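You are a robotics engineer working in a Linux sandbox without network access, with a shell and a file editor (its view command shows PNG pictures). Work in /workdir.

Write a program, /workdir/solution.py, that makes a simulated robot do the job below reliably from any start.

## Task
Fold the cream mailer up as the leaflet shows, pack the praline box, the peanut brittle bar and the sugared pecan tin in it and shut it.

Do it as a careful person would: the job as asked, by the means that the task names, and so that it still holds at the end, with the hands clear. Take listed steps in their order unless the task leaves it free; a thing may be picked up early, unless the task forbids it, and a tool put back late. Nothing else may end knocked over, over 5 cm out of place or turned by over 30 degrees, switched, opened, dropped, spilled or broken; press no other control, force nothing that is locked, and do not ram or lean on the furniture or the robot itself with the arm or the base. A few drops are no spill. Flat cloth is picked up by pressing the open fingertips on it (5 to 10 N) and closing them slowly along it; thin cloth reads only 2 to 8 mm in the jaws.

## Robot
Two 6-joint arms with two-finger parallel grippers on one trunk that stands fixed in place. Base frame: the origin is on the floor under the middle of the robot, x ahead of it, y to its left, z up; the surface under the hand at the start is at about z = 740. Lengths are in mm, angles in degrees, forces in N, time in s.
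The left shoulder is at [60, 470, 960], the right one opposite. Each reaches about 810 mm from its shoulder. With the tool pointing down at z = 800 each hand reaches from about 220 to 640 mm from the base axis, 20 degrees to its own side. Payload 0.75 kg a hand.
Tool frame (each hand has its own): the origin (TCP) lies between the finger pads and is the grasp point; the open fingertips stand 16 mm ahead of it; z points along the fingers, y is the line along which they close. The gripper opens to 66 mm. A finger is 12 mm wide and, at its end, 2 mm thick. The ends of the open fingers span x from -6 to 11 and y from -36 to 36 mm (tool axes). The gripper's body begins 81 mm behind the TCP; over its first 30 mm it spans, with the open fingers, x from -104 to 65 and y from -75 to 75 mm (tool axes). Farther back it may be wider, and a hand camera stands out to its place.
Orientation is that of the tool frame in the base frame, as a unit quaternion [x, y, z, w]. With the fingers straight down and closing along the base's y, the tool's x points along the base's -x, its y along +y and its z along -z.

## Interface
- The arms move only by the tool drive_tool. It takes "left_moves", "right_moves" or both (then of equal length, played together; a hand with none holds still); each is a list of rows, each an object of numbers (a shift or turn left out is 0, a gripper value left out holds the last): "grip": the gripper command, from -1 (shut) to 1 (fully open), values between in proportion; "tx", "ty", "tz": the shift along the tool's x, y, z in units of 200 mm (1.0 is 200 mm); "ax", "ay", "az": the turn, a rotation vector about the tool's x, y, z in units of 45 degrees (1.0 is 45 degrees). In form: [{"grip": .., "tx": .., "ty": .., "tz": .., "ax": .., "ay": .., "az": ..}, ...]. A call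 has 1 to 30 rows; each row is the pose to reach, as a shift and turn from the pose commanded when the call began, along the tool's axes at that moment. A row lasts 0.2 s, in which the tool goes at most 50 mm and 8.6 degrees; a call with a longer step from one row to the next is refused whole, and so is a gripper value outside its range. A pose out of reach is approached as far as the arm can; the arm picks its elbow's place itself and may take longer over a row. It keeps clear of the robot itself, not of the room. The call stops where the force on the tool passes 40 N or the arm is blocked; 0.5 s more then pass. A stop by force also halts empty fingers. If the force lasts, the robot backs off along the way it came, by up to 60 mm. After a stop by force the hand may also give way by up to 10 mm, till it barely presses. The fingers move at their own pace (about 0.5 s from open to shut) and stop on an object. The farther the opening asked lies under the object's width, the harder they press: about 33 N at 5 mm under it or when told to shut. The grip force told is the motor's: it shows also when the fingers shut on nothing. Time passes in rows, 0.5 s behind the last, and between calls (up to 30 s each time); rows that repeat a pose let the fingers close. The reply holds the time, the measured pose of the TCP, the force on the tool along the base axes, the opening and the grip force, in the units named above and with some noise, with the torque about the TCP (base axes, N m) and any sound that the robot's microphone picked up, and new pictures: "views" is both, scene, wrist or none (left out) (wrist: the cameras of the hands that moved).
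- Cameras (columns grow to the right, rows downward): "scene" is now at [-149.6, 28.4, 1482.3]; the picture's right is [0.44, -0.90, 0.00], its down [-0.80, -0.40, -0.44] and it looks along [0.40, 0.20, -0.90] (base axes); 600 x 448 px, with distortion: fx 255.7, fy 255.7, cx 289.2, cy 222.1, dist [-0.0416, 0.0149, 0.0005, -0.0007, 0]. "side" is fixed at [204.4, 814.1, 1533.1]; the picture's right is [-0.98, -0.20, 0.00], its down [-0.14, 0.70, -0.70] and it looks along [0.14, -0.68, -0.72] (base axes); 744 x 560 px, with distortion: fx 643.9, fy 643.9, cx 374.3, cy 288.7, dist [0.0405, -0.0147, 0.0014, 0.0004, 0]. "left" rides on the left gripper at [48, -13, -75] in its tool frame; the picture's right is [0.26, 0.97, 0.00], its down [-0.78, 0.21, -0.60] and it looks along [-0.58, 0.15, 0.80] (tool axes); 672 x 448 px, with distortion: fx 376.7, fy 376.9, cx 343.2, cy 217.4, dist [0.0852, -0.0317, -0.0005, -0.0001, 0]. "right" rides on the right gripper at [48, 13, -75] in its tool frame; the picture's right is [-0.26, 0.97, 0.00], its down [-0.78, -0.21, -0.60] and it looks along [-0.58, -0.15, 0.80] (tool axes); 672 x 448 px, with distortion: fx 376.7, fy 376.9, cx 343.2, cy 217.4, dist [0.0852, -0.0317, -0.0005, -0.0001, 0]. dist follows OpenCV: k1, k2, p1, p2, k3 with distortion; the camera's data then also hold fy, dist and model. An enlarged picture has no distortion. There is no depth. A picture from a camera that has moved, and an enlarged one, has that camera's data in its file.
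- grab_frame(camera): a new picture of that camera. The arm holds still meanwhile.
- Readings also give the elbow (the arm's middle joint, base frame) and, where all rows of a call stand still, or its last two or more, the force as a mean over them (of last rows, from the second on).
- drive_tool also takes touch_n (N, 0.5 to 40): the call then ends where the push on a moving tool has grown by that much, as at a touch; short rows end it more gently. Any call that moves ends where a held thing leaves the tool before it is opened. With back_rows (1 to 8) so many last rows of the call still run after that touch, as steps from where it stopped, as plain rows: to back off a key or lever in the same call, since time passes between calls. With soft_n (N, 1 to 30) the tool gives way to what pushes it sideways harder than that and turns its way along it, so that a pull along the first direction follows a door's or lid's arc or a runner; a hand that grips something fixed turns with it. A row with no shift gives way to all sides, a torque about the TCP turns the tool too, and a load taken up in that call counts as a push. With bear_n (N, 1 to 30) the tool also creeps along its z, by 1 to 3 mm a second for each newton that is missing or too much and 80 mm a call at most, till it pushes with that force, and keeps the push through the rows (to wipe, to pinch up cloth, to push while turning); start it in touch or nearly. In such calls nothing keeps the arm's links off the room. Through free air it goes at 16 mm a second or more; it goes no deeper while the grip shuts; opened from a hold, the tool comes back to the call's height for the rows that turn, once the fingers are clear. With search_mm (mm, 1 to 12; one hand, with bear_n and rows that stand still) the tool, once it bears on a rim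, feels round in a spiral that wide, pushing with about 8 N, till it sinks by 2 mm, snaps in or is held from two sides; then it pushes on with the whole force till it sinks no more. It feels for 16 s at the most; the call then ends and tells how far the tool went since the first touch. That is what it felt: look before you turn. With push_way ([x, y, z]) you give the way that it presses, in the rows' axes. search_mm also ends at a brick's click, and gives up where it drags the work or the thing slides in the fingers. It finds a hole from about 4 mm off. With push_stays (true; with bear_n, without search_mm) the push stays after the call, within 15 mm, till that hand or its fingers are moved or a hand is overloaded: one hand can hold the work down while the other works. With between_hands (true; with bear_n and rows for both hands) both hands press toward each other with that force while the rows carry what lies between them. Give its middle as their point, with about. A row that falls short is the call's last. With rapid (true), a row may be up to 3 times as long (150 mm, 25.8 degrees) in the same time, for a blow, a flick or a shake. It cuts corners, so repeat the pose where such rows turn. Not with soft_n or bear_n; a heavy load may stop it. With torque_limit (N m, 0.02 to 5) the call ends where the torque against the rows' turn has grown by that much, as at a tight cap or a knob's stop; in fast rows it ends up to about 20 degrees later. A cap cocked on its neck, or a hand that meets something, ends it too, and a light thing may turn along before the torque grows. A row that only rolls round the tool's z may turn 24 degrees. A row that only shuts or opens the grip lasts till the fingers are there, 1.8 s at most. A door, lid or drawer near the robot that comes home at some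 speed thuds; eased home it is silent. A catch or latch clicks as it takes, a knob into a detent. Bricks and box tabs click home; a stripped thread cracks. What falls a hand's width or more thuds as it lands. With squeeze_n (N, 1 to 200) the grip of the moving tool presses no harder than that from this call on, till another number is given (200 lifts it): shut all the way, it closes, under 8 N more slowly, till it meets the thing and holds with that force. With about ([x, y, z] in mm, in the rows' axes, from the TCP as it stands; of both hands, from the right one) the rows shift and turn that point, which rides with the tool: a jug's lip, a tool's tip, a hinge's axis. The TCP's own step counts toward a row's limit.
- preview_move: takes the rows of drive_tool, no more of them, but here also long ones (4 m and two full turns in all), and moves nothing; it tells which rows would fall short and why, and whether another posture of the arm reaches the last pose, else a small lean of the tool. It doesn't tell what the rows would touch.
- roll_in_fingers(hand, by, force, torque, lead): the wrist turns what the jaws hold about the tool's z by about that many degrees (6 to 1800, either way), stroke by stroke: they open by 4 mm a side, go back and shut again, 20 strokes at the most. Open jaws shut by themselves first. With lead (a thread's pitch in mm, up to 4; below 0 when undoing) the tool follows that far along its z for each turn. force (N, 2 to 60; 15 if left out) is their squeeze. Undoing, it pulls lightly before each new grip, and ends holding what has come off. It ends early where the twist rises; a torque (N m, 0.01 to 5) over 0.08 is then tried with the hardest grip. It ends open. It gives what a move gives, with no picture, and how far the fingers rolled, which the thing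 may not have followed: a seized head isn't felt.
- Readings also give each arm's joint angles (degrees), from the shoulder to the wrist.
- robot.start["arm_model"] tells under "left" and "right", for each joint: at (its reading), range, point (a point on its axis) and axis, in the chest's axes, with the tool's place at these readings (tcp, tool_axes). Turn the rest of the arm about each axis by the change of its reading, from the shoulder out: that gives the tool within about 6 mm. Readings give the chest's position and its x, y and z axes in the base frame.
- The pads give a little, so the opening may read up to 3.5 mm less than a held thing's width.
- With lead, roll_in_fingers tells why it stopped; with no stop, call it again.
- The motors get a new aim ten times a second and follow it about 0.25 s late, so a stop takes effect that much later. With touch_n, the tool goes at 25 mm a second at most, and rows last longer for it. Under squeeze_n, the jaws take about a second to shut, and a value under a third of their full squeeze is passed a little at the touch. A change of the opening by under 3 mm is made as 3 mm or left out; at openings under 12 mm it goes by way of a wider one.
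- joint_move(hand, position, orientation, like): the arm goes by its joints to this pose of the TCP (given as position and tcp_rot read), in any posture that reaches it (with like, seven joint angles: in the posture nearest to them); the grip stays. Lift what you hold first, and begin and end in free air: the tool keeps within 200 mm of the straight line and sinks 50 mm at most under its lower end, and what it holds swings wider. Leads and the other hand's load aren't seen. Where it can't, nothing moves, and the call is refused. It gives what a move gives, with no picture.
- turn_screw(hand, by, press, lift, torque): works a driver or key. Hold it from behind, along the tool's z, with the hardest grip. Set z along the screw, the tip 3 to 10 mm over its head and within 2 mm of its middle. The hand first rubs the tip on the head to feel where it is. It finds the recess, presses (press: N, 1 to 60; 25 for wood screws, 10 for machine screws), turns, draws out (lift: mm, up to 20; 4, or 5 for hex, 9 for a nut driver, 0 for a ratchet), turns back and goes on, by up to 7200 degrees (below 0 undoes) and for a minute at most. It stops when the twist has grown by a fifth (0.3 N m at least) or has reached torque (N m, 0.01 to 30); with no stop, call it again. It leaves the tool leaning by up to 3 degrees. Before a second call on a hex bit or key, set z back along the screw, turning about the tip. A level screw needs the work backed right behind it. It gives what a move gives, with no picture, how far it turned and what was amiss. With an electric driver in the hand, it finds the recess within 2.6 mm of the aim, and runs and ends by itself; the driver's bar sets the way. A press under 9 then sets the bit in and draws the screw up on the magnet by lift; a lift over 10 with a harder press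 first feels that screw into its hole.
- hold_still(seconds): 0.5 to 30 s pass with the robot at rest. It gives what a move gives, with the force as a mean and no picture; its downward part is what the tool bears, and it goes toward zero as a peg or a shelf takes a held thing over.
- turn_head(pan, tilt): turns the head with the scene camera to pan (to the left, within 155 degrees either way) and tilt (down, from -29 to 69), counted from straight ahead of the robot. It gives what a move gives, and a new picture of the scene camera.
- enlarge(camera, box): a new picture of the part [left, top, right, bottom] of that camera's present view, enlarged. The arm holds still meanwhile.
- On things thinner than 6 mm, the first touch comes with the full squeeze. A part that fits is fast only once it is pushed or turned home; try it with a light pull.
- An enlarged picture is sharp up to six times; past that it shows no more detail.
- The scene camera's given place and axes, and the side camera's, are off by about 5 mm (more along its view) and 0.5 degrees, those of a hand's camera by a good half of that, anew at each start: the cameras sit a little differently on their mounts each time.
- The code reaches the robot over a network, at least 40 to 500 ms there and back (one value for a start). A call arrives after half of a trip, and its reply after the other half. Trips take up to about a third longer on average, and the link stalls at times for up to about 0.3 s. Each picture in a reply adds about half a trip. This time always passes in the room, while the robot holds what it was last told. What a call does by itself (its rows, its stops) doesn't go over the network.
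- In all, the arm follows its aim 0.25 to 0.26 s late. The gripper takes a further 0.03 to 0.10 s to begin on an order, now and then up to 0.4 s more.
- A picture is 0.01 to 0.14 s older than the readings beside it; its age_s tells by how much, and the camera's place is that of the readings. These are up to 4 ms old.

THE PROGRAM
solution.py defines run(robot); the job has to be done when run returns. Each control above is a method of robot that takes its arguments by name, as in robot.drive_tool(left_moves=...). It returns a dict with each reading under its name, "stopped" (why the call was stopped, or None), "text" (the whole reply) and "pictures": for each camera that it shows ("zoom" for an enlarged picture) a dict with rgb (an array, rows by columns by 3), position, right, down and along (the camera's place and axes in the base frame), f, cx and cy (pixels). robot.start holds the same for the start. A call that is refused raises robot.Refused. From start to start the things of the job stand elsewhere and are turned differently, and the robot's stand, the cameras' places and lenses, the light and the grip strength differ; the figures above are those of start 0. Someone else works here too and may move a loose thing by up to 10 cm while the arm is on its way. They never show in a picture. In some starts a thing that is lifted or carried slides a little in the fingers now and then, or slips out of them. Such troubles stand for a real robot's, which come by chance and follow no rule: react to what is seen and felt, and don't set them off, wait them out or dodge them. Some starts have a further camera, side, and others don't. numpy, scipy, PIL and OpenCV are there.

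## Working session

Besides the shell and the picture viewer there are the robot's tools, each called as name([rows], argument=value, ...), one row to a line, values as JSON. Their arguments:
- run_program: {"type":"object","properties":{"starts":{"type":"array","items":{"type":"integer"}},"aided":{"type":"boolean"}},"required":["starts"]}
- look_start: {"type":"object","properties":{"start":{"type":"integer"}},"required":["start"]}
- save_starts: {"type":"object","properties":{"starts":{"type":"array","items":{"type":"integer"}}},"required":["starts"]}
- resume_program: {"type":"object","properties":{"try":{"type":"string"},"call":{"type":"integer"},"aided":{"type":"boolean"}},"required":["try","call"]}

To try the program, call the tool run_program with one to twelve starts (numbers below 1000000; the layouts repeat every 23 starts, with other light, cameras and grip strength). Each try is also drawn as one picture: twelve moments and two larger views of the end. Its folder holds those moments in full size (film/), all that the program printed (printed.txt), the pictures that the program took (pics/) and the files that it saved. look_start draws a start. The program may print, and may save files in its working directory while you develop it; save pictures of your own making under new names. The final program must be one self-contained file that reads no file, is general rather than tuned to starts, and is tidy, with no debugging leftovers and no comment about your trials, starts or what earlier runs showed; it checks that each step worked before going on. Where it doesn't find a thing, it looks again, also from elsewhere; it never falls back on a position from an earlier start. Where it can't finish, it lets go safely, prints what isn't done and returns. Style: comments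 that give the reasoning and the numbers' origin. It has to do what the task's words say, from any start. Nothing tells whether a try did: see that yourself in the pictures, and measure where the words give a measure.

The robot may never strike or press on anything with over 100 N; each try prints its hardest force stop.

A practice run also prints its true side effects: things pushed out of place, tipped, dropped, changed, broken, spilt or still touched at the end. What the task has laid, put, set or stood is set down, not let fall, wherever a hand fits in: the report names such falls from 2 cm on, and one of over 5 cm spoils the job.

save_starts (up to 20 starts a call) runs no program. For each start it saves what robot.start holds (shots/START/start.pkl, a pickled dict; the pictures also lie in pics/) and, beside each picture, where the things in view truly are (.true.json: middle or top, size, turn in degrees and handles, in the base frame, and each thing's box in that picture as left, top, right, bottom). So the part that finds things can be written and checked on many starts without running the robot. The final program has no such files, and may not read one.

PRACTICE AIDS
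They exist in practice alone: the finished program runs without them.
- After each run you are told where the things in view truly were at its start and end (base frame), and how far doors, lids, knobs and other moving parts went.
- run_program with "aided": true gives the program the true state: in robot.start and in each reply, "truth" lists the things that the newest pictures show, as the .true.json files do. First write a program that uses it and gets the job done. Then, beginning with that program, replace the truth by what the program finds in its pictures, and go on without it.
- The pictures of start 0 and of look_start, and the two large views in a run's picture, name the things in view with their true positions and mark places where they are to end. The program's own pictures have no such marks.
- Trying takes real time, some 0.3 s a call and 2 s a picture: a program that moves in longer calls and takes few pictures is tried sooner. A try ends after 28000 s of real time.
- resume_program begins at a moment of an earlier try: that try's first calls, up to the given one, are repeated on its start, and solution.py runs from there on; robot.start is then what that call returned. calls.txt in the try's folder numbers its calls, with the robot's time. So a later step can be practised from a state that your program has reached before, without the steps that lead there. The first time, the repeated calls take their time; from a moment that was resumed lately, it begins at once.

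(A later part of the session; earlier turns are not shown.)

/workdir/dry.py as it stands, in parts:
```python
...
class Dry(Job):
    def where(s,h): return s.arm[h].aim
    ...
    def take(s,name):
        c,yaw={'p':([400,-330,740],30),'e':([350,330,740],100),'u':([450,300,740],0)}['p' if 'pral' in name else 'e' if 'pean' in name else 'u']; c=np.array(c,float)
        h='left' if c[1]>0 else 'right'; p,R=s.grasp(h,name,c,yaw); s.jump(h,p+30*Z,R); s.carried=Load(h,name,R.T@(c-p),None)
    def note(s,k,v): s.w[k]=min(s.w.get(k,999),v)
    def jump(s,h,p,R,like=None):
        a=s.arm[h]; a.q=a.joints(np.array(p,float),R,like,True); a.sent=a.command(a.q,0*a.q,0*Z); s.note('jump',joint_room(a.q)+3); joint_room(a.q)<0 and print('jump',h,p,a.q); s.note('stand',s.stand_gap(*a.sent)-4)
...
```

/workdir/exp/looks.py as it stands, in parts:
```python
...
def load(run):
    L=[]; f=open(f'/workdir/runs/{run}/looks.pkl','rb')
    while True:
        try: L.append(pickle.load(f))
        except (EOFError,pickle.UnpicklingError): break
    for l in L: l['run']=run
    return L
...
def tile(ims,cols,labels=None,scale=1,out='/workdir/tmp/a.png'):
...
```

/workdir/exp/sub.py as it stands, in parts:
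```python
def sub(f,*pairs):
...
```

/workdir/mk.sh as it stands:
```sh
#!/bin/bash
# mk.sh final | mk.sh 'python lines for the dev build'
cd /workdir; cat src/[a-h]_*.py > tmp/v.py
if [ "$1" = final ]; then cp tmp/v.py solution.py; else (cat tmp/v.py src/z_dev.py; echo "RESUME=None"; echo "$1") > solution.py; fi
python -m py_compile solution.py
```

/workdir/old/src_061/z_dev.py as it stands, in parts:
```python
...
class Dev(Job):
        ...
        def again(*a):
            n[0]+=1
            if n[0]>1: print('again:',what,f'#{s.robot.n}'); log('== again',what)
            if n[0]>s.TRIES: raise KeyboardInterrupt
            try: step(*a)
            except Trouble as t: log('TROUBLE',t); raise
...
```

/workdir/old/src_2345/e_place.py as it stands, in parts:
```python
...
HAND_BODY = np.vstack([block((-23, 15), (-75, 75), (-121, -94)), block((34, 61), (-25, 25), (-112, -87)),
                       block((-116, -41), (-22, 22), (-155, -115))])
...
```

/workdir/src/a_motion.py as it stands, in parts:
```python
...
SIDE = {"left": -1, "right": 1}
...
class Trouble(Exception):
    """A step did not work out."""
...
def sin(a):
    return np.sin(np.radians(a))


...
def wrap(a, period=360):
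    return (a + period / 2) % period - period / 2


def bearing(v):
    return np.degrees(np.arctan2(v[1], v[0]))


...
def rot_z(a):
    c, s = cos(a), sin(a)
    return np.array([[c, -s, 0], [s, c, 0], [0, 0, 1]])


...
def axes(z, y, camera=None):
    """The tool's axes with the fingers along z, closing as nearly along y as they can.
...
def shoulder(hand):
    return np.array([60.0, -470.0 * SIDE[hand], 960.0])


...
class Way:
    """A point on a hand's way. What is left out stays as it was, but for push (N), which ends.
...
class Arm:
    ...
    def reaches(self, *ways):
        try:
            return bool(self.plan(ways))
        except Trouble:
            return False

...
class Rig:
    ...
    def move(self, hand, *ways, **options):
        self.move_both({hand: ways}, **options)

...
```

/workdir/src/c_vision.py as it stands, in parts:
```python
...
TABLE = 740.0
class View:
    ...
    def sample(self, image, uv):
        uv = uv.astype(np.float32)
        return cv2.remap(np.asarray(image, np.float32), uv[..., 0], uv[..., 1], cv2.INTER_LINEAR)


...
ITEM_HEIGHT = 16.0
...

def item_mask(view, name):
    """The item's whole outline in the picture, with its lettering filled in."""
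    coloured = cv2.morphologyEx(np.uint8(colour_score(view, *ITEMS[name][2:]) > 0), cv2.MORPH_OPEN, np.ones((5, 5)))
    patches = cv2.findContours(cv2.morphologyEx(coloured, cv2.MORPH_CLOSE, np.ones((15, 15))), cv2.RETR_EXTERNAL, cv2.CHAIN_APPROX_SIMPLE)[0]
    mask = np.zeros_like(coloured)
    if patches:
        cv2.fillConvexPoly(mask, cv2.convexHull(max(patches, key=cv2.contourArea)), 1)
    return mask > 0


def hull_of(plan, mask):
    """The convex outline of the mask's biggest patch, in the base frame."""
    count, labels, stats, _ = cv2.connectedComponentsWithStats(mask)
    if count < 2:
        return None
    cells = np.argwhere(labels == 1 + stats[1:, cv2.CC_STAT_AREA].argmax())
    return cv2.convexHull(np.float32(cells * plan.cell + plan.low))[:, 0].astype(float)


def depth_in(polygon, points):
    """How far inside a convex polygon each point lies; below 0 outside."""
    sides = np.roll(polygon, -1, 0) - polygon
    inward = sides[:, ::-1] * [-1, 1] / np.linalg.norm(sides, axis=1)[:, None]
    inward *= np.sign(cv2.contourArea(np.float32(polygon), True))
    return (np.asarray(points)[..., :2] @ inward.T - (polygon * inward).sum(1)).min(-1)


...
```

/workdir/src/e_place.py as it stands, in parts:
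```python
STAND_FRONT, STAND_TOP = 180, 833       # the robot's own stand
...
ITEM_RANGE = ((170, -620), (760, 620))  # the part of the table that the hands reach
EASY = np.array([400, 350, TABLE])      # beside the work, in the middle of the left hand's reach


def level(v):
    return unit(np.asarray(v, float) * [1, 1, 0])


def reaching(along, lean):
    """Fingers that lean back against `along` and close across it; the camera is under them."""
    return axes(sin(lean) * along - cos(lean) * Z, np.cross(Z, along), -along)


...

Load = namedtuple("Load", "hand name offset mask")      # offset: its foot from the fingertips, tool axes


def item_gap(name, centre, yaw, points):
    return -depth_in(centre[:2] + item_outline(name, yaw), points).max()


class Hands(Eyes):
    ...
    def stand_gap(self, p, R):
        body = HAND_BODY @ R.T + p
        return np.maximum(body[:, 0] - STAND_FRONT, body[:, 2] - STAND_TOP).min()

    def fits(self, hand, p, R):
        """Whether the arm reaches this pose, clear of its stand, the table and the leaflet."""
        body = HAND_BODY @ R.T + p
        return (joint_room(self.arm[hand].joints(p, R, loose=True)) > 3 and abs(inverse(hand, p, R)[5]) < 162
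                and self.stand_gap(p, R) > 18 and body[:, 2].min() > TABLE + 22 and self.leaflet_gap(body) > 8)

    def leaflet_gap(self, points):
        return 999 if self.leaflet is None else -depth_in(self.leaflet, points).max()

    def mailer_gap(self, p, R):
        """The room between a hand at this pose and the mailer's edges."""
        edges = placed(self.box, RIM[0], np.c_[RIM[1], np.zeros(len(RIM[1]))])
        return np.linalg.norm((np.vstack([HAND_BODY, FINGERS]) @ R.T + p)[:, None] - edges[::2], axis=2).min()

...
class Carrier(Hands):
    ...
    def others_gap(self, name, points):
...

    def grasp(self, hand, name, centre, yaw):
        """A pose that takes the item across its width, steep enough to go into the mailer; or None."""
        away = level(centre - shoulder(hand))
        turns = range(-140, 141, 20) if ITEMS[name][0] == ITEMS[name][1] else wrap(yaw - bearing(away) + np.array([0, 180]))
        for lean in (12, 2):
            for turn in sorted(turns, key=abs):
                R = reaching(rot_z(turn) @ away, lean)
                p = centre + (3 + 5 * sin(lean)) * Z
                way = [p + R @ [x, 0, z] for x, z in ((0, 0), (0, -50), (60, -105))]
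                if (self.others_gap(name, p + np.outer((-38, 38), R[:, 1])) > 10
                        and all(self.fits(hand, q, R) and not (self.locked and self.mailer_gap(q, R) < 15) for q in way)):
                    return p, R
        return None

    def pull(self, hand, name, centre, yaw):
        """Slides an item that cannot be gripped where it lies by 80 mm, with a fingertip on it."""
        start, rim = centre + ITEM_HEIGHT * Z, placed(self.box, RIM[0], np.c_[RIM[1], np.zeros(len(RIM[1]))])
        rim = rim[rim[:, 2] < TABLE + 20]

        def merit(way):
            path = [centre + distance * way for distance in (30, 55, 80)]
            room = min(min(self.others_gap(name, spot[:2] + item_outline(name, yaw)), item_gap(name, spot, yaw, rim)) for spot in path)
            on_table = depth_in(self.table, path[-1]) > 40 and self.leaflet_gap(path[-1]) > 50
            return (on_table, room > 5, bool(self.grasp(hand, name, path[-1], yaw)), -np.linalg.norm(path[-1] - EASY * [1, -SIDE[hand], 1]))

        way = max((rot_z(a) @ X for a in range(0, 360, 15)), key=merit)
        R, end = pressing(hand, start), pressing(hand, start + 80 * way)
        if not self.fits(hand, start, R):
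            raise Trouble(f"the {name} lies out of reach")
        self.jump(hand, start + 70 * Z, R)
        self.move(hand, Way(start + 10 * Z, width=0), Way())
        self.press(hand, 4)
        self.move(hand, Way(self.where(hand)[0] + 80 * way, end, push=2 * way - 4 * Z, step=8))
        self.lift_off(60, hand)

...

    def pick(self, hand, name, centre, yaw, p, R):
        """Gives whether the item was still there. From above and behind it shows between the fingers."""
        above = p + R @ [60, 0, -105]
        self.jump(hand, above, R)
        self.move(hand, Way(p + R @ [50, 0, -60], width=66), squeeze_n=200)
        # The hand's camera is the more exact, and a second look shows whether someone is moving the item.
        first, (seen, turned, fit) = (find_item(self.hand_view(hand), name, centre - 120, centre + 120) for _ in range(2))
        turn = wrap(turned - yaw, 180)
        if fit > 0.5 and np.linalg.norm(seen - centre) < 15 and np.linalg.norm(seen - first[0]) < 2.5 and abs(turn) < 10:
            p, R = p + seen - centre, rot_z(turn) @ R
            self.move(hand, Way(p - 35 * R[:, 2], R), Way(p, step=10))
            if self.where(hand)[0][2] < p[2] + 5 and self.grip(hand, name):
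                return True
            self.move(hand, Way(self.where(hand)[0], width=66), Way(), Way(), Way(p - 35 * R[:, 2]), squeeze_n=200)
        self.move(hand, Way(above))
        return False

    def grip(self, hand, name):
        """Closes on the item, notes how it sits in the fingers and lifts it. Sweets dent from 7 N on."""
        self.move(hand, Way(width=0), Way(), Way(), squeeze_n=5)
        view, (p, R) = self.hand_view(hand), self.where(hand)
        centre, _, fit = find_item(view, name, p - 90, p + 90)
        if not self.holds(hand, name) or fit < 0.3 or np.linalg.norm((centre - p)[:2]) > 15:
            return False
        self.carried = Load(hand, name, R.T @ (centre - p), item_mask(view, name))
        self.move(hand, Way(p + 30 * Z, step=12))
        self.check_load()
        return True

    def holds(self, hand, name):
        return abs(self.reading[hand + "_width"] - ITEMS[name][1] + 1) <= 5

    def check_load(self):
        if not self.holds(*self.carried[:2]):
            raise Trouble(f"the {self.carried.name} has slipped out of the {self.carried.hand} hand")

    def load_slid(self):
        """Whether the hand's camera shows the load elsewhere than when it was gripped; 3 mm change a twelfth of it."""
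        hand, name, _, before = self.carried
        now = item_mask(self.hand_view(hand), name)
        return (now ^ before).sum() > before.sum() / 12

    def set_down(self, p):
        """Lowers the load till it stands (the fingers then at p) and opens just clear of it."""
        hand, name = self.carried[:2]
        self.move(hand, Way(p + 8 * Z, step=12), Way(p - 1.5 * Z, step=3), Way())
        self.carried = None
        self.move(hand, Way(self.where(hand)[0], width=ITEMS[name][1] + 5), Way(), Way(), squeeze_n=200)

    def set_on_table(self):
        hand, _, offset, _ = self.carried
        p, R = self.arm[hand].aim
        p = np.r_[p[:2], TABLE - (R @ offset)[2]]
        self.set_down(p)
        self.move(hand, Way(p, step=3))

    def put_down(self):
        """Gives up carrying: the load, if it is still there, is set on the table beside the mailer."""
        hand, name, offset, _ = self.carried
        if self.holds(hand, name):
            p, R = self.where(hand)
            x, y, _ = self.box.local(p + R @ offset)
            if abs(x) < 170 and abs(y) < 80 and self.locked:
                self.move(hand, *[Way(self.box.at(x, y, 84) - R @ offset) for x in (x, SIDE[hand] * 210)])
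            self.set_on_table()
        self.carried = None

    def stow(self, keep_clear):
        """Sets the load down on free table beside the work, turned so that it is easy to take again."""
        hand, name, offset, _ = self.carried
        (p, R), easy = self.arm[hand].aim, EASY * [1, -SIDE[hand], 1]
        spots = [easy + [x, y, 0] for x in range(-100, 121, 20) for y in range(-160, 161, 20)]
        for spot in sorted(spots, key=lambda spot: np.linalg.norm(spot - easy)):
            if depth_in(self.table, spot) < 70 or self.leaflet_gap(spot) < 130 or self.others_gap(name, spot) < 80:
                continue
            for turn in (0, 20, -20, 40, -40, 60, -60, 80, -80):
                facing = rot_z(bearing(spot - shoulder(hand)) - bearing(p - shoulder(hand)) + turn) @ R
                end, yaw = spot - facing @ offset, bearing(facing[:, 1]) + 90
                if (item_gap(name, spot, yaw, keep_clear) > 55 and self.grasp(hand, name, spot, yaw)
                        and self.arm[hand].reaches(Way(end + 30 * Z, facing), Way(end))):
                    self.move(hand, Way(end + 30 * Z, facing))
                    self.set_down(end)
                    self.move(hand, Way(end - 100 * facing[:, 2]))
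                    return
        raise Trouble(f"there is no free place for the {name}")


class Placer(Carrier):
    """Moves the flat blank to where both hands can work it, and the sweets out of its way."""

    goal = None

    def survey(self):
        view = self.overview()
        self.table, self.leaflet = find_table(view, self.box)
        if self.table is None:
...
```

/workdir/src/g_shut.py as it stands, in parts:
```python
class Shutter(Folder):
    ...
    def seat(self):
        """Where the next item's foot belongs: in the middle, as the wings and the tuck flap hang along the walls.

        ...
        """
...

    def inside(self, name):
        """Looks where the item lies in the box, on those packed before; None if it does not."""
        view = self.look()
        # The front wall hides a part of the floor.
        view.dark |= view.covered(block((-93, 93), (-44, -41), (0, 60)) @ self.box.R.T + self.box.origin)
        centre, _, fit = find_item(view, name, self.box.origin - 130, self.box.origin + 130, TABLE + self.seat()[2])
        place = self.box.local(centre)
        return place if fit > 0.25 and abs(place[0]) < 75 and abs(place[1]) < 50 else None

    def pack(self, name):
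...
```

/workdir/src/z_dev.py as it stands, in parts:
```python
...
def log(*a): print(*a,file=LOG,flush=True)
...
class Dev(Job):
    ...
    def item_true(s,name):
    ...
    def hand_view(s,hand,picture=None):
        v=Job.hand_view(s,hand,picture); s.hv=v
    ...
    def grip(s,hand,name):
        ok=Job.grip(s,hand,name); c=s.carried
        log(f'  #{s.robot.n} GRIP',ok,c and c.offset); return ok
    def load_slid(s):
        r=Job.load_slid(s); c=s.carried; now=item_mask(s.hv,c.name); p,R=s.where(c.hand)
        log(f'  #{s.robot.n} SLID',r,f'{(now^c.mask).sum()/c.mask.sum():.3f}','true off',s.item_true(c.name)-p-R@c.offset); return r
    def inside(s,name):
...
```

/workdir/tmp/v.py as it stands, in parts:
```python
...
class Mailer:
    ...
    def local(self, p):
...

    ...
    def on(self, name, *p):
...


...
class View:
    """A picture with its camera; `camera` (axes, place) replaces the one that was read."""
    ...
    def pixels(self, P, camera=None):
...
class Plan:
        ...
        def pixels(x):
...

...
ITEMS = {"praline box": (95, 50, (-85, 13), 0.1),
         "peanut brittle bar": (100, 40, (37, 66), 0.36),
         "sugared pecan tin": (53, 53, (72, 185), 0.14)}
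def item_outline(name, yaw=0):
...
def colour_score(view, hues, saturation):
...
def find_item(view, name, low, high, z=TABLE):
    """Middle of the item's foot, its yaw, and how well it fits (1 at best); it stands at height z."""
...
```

```bash
cd /workdir; cut -c1-170 runs/063_start38/log.txt | head -70; cat runs/063_start38/printed.txt | head; echo; cut -c1-200 runs/063_start41/log.txt | head -60
```

```text
== #0 t0 find the mailer
  #1 joint  mailer[421 -21  2 31  0] box[407 278  8 45  0] bar[ 431 -277  8 109  0] tin[ 423 -421  8 -123  0]
CAL [ 1.1  0.3 -0.1 -4.3 -0.6  1.7] [-0.   0.6 -0.8  2.  -2.3 -0.4] [ 0.5 -0.3 -0.3 -8.1 -6.2  1.5] (array([4.6, 6.3]), np.float64(0.2))
== #45 t58 lay the blank straight
  #52 pick L 85,249,53 e-0,1,1 w66 |
  #56 pick L 145,259,6 e1,-3,2 w66 |
  #58 grip L 146,258,5 e2,-3,1 w50 | box[411 275  8 45  0]
  #59 GRIP False None
  #61 pick L 137,259,38 e0,-0,-1 w65 |
  #63 pick L 67,242,94 e-0,-2,-0 w65 |
  #68 pick L 85,245,53 e-1,0,1 w65 |
  #72 pick L 148,258,6 e2,0,2 w65 |
  #74 grip L 148,258,5 e2,0,1 w49 |
  #75 GRIP False None
  #77 pick L 140,257,37 e1,1,-1 w66 |
  #79 pick L 69,240,96 e1,-0,2 w66 |
  #84 pick L 86,243,52 e-0,-0,-0 w66 |
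  #88 pick L 146,254,5 e1,-3,1 w66 |
  #90 grip L 148,254,4 e2,-3,0 w50 | box[414 272  8 45  0]
  #91 GRIP False None
  #93 pick L 139,256,37 e0,1,-1 w65 |
  #95 pick L 68,238,95 e1,-1,1 w65 |
  #100 pick L 88,239,52 e-0,0,-0 w65 |
  #104 pick L 148,252,6 e1,-2,2 w65 |
  #106 grip L 149,252,6 e2,-2,2 w49 | box[416 270  8 44  0]
  #107 GRIP False None
  #109 pick L 140,252,39 e0,-0,0 w66 |
  #111 pick L 71,235,93 e2,-0,-1 w66 |
  #116 pick L 87,239,54 e-1,2,1 w66 |
  #120 pick L 148,251,5 e-1,-1,1 w66 |
  #122 grip L 149,250,5 e0,-2,1 w50 |
  #123 GRIP False None
  #125 pick L 143,251,38 e1,1,-0 w65 | box[418 269  8 45  0]
  #127 pick L 69,231,95 e-0,-2,0 w65 |
  #132 pick L 88,236,51 e-1,1,-1 w65 |
  #136 pick L 150,248,6 e1,-2,2 w65 |
  #138 grip L 151,248,5 e2,-2,1 w49 |
  #139 GRIP False None
  #141 pick L 142,250,36 e0,2,-2 w66 |
  #143 pick L 72,229,94 e2,-2,-0 w66 |
  #148 pick L 89,234,53 e-0,-0,0 w66 |
  #152 pick L 149,246,7 e-0,-2,2 w66 |
  #154 grip L 150,246,6 e1,-2,2 w50 | box[421 267  8 44  0]
  #155 GRIP False None
  #157 pick L 142,247,39 e-0,1,0 w65 |
  #159 pick L 72,229,95 e1,-0,1 w65 |
TROUBLE the praline box does not come to lie where it can be taken
  #161 retreat L 72,228,96 e0,-1,1 w65 |
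== #164 t199 lay the blank straight
  #171 pick L 91,232,53 e-1,0,0 w65 |
  #175 pick L 150,243,6 e0,-2,2 w65 |
  #177 grip L 151,245,5 e1,-1,1 w49 |
  #178 GRIP False None
  #180 pick L 143,246,36 e-0,2,-2 w66 |
  #182 pick L 73,226,95 e0,-1,0 w66 |
  #187 pick L 91,230,53 e0,-0,1 w66 |
  #191 pick L 150,243,5 e0,-2,1 w66 |
  #193 grip L 151,242,5 e1,-3,1 w50 | box[424 264  8 45  0]
  #194 GRIP False None
  #196 pick L 143,244,38 e-0,1,-0 w65 |
  #198 pick L 74,225,93 e1,-1,-1 w65 |
  #203 pick L 92,228,53 e0,-0,1 w65 |
  #207 pick L 151,240,7 e-1,-2,3 w65 |
  #209 grip L 152,240,6 e0,-2,2 w49 | box[426 263  8 45  0]
  #210 GRIP False None
  #212 pick L 144,241,37 e-1,1,-1 w66 |
  #214 pick L 74,222,94 e1,-2,0 w66 |
  #219 pick L 93,226,51 e-0,0,-2 w66 |
  #223 pick L 151,239,4 e1,-1,0 w66 |
  #225 grip L 152,238,4 e2,-2,-0 w50 | box[427 261  8 45  0]
Trying to lay the blank straight: the praline box does not come to lie where it can be taken
again: lay the blank straight #164
Trying to lay the blank straight: the praline box does not come to lie where it can be taken
again: lay the blank straight #283
Trying to lay the blank straight: the peanut brittle bar does not come to lie where it can be taken
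again: lay the blank straight #454
stopped at lay the blank straight

== #0 t0 find the mailer
  #1 joint  mailer[ 455 -163  1 139  0] box[414 184  8 24  0] bar[ 451 -441  8 -73  0] tin[ 286 -382  8 117  0]
CAL [ 0.1  0.4 -0.3  1.5  0.3 -0.5] [ 1.1  0.5  0.1 -3.6  0.8 -0.2] [-0.1 -0.5  0.1  4.2 -0.3 -2.4] (array([-5.6, -3.3]), np.float64(-0.1))
== #43 t53 lay the blank straight
  #50 pick L 280,-180,53 e1,1,0 w66 |
  #54 pick L 256,-235,6 e-0,0,2 w66 |
  #56 grip L 254,-235,5 e-2,-1,1 w49 |
  #57 GRIP False None
  #59 pick L 259,-229,38 e0,-1,-1 w66 |
  #61 pick L 286,-164,94 e-1,-1,0 w66 |
  #66 pick L 283,-180,50 e4,-0,-2 w66 |
  #70 pick L 255,-234,5 e0,1,1 w66 |
  #72 grip L 253,-234,5 e-1,1,1 w50 | box[415 182  8 24  0]
  #75 grip L 253,-233,35 e-0,0,0 w50 | box[415 182 38 24  0]
  #75 GRIP True [ -5.2 -10.4   5.9]
  #77 stow L 386,-352,34 e1,1,-1 w50 | box[389 358 36 45  0]
  #79 set_down L 387,-352,3 e1,1,0 w50 | box[389 359  8 45  0]
  #81 set_down L 387,-352,3 e0,0,-1 w55 |
  #83 stow L 386,-333,102 e-1,-1,-0 w55 |
  #91 pick R -128,177,52 e-0,0,-0 w66 |
  #95 pick R -177,211,3 e0,1,-1 w66 |
  #97 grip R -178,211,3 e-0,1,-1 w40 |
  #100 grip R -177,211,32 e1,0,-1 w40 | bar[ 451 -441  37 -73  0]
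  #100 GRIP True [ 4.9 -0.8  1.7]
  #102 stow R -164,260,33 e0,1,0 w40 | bar[ 410 -467  38  3  0]
  #104 set_down R -163,260,2 e0,1,1 w40 | bar[ 410 -467  8  3  0]
  #106 set_down R -164,260,2 e-0,0,0 w45 |
  #108 stow R -149,273,101 e-0,-1,1 w45 |
  #116 pick R -29,336,52 e0,0,-0 w66 |
  #120 pick R -15,278,3 e1,0,-1 w66 |
  #122 grip R -15,276,3 e1,-1,-1 w52 |
  #125 grip R -15,276,33 e-0,-1,-0 w52 | tin[ 286 -381  38 117  0]
  #125 GRIP True [ 1.5 -0.5  2.7]
TROUBLE there is no free place for the sugared pecan tin
  #127 set_down R -12,276,1 e2,-0,-0 w52 | tin[ 284 -380  8 118  0]
  #129 set_down R -14,276,2 e-2,-0,0 w57 |
  #131 set_on_table R -15,275,3 e0,-1,-0 w58 |
  #133 retreat R -14,275,3 e0,-1,0 w66 |
== #136 t158 lay the blank straight
  #142 pick R 66,279,94 e-0,1,-0 w66 |
TROUBLE right hand would fall short: row 3, 4 (row 3: the arm would meet the robot's body; short by 4.0 mm and 0.0 degrees; no clear posture reaches the last pose from here; it does with the tool turn
  #144 retreat R 66,279,94 e0,-0,-0 w66 |
== #147 t170 lay the blank straight
  #153 pick R 66,279,94 e-0,0,-0 w66 |
TROUBLE right hand would fall short: row 3, 4 (row 3: the arm would meet the robot's body; short by 4.0 mm and 0.0 degrees; no clear posture reaches the last pose from here; it does with the tool turn
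  #155 retreat R 66,279,94 e-0,0,-0 w66 |
== #158 t182 lay the blank straight
END t182 real 161
```

```bash
cd /workdir; cat > exp/hand.py <<'E'
import sys; sys.path.insert(0,'/workdir/exp')
from looks import *
def hload(run):
    L=[]; f=open(f'/workdir/runs/{run}/hand.pkl','rb')
    while True:
        try: L.append(pickle.load(f))
        except (EOFError,pickle.UnpicklingError): break
    return L
def hview(l): return View({**l['pic'],'rgb':cv2.imdecode(l['rgb'],1)},l['camera'])
def hraw(l): return np.ascontiguousarray(cv2.imdecode(l['rgb'],1)[...,::-1])
if __name__=='__main__':
    ims=[];lab=[]
    for a in sys.argv[3:]:
        run,n,name=a.split(':'); l=[l for l in hload(run) if l['n']==int(n)][0]; v=hview(l); name=[k for k in ITEMS if name in k][0]
        p,R=l['where']; c,yaw,fit=find_item(v,name,p-120,p+120); im=hraw(l)
        for z in (0,16): cv2.polylines(im,[np.int32(v.pixels(np.c_[c[:2]+item_outline(name,yaw),np.full(len(item_outline(name)),740+z)]))],True,(0,255,0),1)
        s=colour_score(v,*ITEMS[name][2:]); ims+=[im,cv2.cvtColor(np.uint8(127+127*s),cv2.COLOR_GRAY2BGR)]; lab+=[f'{a} fit {fit:.2f} {R.T@(c-p)}','']
    tile(ims,int(sys.argv[1]),lab,float(sys.argv[2]))
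E
python exp/hand.py 4 0.55 063_start38:54:pral 063_start38:59:pral 063_start41:57:pral 063_start41:73:pral 063_start41:98:pean 063_start41:123:tin;  grep -n "GRIP" runs/063_start*/log.txt | grep -v start38 | cut -c1-100
```

```text
runs/063_start23/log.txt:9:  #59 GRIP True [ 5.2 -0.8  3.3]
runs/063_start23/log.txt:18:  #84 GRIP True [2.7 0.3 2. ]
runs/063_start24/log.txt:9:  #59 GRIP True [ 4.2 -0.3  4.9]
runs/063_start25/log.txt:9:  #59 GRIP True [ 3.6 -0.8  3.7]
runs/063_start25/log.txt:18:  #84 GRIP True [7.3 0.5 2.2]
runs/063_start29/log.txt:9:  #59 GRIP True [ 5.2 -0.4  4. ]
runs/063_start29/log.txt:18:  #84 GRIP True [ 7.4 -0.6  4.1]
runs/063_start32/log.txt:9:  #59 GRIP True [ 6.  -0.6  2.5]
runs/063_start32/log.txt:18:  #84 GRIP True [ 4.1 -0.5  4. ]
runs/063_start39/log.txt:9:  #59 GRIP True [ 3.8 -0.5  3.6]
runs/063_start39/log.txt:18:  #84 GRIP True [ 1.9 -0.2  2.2]
runs/063_start41/log.txt:8:  #57 GRIP False None
runs/063_start41/log.txt:15:  #75 GRIP True [ -5.2 -10.4   5.9]
runs/063_start41/log.txt:24:  #100 GRIP True [ 4.9 -0.8  1.7]
runs/063_start41/log.txt:33:  #125 GRIP True [ 1.5 -0.5  2.7]
runs/063_start45/log.txt:9:  #63 GRIP True [ 6.1 -0.3  4.6]
```

View /workdir/tmp/a.png

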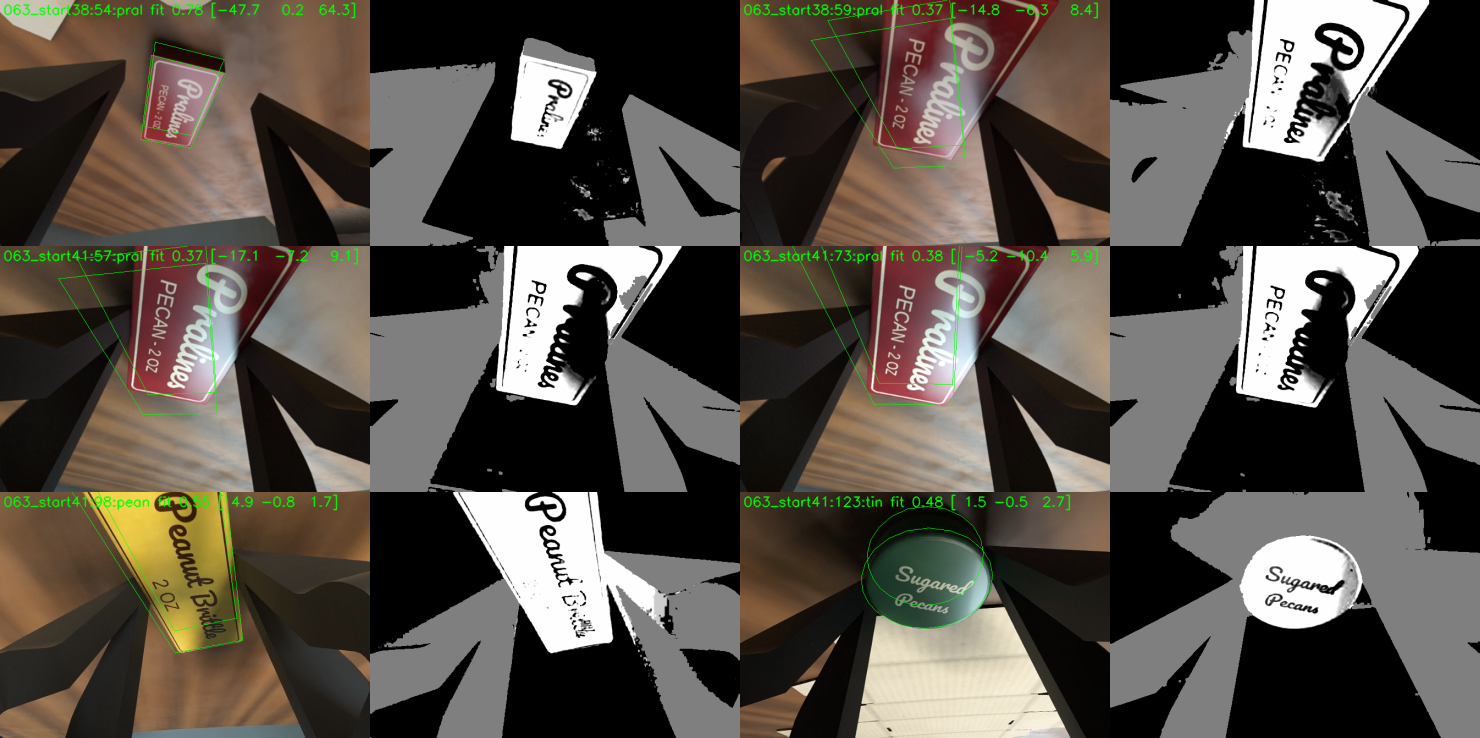

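```bash
cd /workdir; python - <<'E'
import sys; sys.path.insert(0,'exp')
from sub import sub
sub('c_vision.py',
(('def item_mask(','def hull_of'),'''def coloured(view, name, points):
    """Whether the picture shows the item's wrapper at these points."""
    return view.sample(colour_score(view, *ITEMS[name][2:]), view.pixels(points)) > 0


'''))
sub('e_place.py',
('''Load = namedtuple("Load", "hand name offset mask")      # offset: its foot from the fingertips, tool axes
''','''# Its foot and a grid on its top, from the fingertips in the tool's axes, and how far on that grid it reached.
Load = namedtuple("Load", "hand name offset grid end")
'''),
('''        body = HAND_BODY @ R.T + p
        return np.maximum(body[:, 0] - STAND_FRONT, body[:, 2] - STAND_TOP).min()
''','''        """The room between a hand and the robot's stand, with the arms' bases (210 mm square) on it."""
        x, y, z = (HAND_BODY @ R.T + p).T
        return min(np.maximum(x - STAND_FRONT, z - STAND_TOP).min(), np.maximum(x - 165, abs(abs(y) - 470) - 105).min())
'''),
(('    def grasp(self','    def pull(self'),'''    def grasp(self, hand, name, centre, yaw):
        """A pose that takes the item across its width, steep enough to go into the mailer; or None."""
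        away = level(centre - shoulder(hand))
        turns = range(-140, 141, 20) if ITEMS[name][0] == ITEMS[name][1] else wrap(yaw - bearing(away) + np.array([0, 180]))
        for lean in (12, 2):
            for turn in sorted(turns, key=abs):
                R = reaching(rot_z(turn) @ away, lean)
                p = centre + (3 + 5 * sin(lean)) * Z
                if (self.others_gap(name, p + np.outer((-38, 38), R[:, 1])) > 10
                        and all(self.fits(hand, q, R) and not (self.locked and self.mailer_gap(q, R) < 15) for q in p + APPROACH @ R.T)):
                    return p, R
        return None

'''),
('''EASY = np.array([400, 350, TABLE])      # beside the work, in the middle of the left hand's reach
''','''EASY = np.array([400, 350, TABLE])      # beside the work, in the middle of the left hand's reach
# The way to a grasp, in the tool's axes. From its second point the item shows whole between the fingers.
APPROACH = np.array([(55, 0, -105), (45, 0, -60), (0, 0, -35), (0, 0, 0)])
'''),
(('    def pick(self','    def holds(self'),'''    def pick(self, hand, name, centre, yaw, p, R):
        """Gives whether the item was still there."""
        above, near = p + APPROACH[:2] @ R.T
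        self.jump(hand, above, R)
        self.move(hand, Way(near, width=66), squeeze_n=200)
        # The hand's camera is the more exact, and a second look shows whether someone is moving the item.
        first, (seen, turned, fit) = (find_item(self.hand_view(hand), name, centre - 120, centre + 120) for _ in range(2))
        turn = wrap(turned - yaw, 180) * (ITEMS[name][0] > ITEMS[name][1])
        if fit > 0.4 and np.linalg.norm(seen - centre) < 15 and np.linalg.norm(seen - first[0]) < 2.5 and abs(turn) < 10:
            p, R = p + seen - centre, rot_z(turn) @ R
            self.move(hand, Way(p + R @ APPROACH[2], R), Way(p, step=10))
            if self.where(hand)[0][2] < p[2] + 5 and self.grip(hand, name):
                return True
            self.move(hand, Way(self.where(hand)[0], width=66), Way(), Way(), Way(p + R @ APPROACH[2]), squeeze_n=200)
        self.move(hand, Way(above))
        return False

    def grip(self, hand, name):
        """Closes on the item, notes how it sits in the fingers and lifts it. Sweets dent from 7 N on."""
        self.move(hand, Way(width=0), Way(), Way(), squeeze_n=5)
        (p, R), (length, width) = self.where(hand), ITEMS[name][:2]
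        along, below = level(-R[:, 0]), (TABLE - p[2]) * Z
        ahead, across = np.meshgrid(np.arange(length / 2 + 25), np.linspace(5 - width / 2, width / 2 - 5, 15), indexing="ij")
        grid = (ahead[..., None] * along + across[..., None] * R[:, 1] + below + ITEM_HEIGHT * Z) @ R
        end = self.end_of(hand, name, grid)
        if not self.holds(hand, name) or abs(end - length / 2) > 14:
            return False
        self.carried = Load(hand, name, ((end - length / 2) * along + below) @ R, grid, end)
        self.move(hand, Way(p + 30 * Z, step=12))
        self.check_load()
        return True

    def end_of(self, hand, name, grid):
        """How far the held item reaches past the fingers. Glare and lettering hide up to two thirds of its width."""
        p, R = self.where(hand)
        share = np.convolve(coloured(self.hand_view(hand), name, p + grid @ R.T).mean(1), np.ones(3) / 3, "same")
        return np.flatnonzero(share > 0.25).max(initial=0)

'''),
(('    def load_slid(self','    def set_down'),'''    def load_slid(self):
        hand, name, _, grid, end = self.carried
        return abs(self.end_of(hand, name, grid) - end) > 2

'''),
('hand, _, offset, _ = self.carried','hand, _, offset = self.carried[:3]'),
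('hand, name, offset, _ = self.carried','hand, name, offset = self.carried[:3]'),
(('    def stow(self','class Placer'),'''    def stow(self, keep_clear):
        """Sets the load down on free table beside the work, turned so that it is easy to take again."""
        hand, name, offset = self.carried[:3]
        (p, R), easy = self.arm[hand].aim, EASY * [1, -SIDE[hand], 1]
        spots = sorted((easy + [x, y, 0] for x in range(-140, 201, 20) for y in range(-260, 261, 20)),
                       key=lambda spot: np.linalg.norm(spot - easy))
        # Roomy places first: beside the table's edge, the leaflet, the other sweets and the blank's way.
        for edge, leaflet, others, blank in ((70, 130, 80, 55), (55, 80, 66, 45)):
            for spot in spots:
                if (depth_in(self.table, spot) < edge or self.leaflet_gap(spot) < leaflet or self.others_gap(name, spot) < others
                        or np.linalg.norm(keep_clear - spot[:2], axis=1).min() < blank + 20):
                    continue
                for turn in (0, 20, -20, 40, -40, 60, -60, 80, -80):
                    facing = rot_z(bearing(spot - shoulder(hand)) - bearing(p - shoulder(hand)) + turn) @ R
                    end, yaw = spot - facing @ offset, bearing(facing[:, 1]) + 90
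                    way = [Way(end + 30 * Z, facing), Way(end), Way(end - 100 * facing[:, 2])]
                    if (item_gap(name, spot, yaw, keep_clear) > blank and self.fits(hand, end, facing)
                            and self.grasp(hand, name, spot, yaw) and self.arm[hand].reaches(*way)):
                        self.move(hand, way[0])
                        self.set_down(end)
                        self.move(hand, way[2])
                        return
        raise Trouble(f"there is no free place for the {name}")


'''))
sub('g_shut.py',
('''        centre, _, fit = find_item(view, name, self.box.origin - 130, self.box.origin + 130, TABLE + self.seat()[2])
        place = self.box.local(centre)
        return place if fit > 0.25 and abs(place[0]) < 75 and abs(place[1]) < 50 else None
''','''        centre, yaw, _ = find_item(view, name, self.box.origin - 130, self.box.origin + 130, TABLE + self.seat()[2])
        place, rim = self.box.local(centre), np.c_[item_outline(name, yaw), np.zeros(len(item_outline(name)))]
        top = centre + ITEM_HEIGHT * Z + np.linspace(0.1, 0.9, 9)[:, None, None] * np.vstack([rim, (rim + np.roll(rim, 1, 0)) / 2])
        return place if coloured(view, name, top).mean() > 0.15 and abs(place[0]) < 75 and abs(place[1]) < 50 else None
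'''))
sub('z_dev.py',("""now=item_mask(s.hv,c.name); p,R=s.where(c.hand)""","""p,R=s.where(c.hand); now=np.flatnonzero(coloured(s.hv,c.name,p+c.grid@R.T).mean(1)>.25).max(initial=0)"""),("""f'{(now^c.mask).sum()/c.mask.sum():.3f}'""","c.end,now"),
("""log(f'  #{s.robot.n} GRIP',ok,c and c.offset); return ok""","""p,R=s.where(hand); log(f'  #{s.robot.n} GRIP',ok,c and (c.offset,c.end,'true off',s.item_true(name)-p-R@c.offset)); return ok"""))
E
sed -i 's/R.T@(c-p),None)/R.T@(c-p),None,0)/' dry.py; ./mk.sh 'Dev.TRIES=3'
cat > exp/t_end.py <<'E'
from hand import *
import glob,os
for d in sorted(glob.glob('/workdir/runs/063_*')):
    run=os.path.basename(d); o=[]
    for l in hload(run):
        if l['by']!='grip': continue
        v=hview(l); p,R=l['where']
        name=max(ITEMS,key=lambda n:(colour_score(v,*ITEMS[n][2:])>0).sum()); length,width=ITEMS[name][:2]
        along, below = level(-R[:, 0]), (TABLE - p[2]) * Z
        ahead, across = np.meshgrid(np.arange(length / 2 + 25), np.linspace(5 - width / 2, width / 2 - 5, 15), indexing="ij")
        grid = (ahead[..., None] * along + across[..., None] * R[:, 1] + below + ITEM_HEIGHT * Z) @ R
        share = np.convolve(coloured(v, name, p + grid @ R.T).mean(1), np.ones(3) / 3, "same"); e=np.flatnonzero(share > 0.25).max(initial=0)
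        o.append(f"{name[:4]}{e-length/2:+.0f}({share[1:max(e-1,2)].min():.1f},{share[e+3:].max(initial=0):.1f})")
    print(run,*o[:12],*o[-4:][:max(len(o)-12,0)])
E
cd exp; python t_end.py
```

```text
063_start23 pean-2(0.9,0.0) suga-2(0.6,0.0)
063_start24 pean-2(0.9,0.0)
063_start25 pral-4(0.6,0.0) suga-6(0.5,0.0)
063_start28
063_start29 pean-4(0.9,0.0) suga-6(0.5,0.0)
063_start32 pral-4(0.5,0.0) suga-6(0.5,0.0)
063_start38 pral-0(0.5,0.0) pral-2(0.5,0.0) pral-2(0.5,0.0) pral-2(0.5,0.0) pral+0(0.5,0.0) pral-2(0.5,0.0) pral+0(0.5,0.0) pral-2(0.5,0.0) pral-0(0.5,0.0) pral-0(0.5,0.0) pral+0(0.5,0.0) pral+0(0.5,0.0) pral+0(0.5,0.0) pral+0(0.5,0.0) pral-2(0.5,0.0) pean+0(0.5,0.0)
063_start39 pean-2(0.8,0.0) suga-2(0.5,0.0)
063_start41 pral-0(0.5,0.0) pral+0(0.4,0.0) pean-3(0.9,0.0) suga-2(0.6,0.0)
063_start45 pean-3(0.9,0.0)
```

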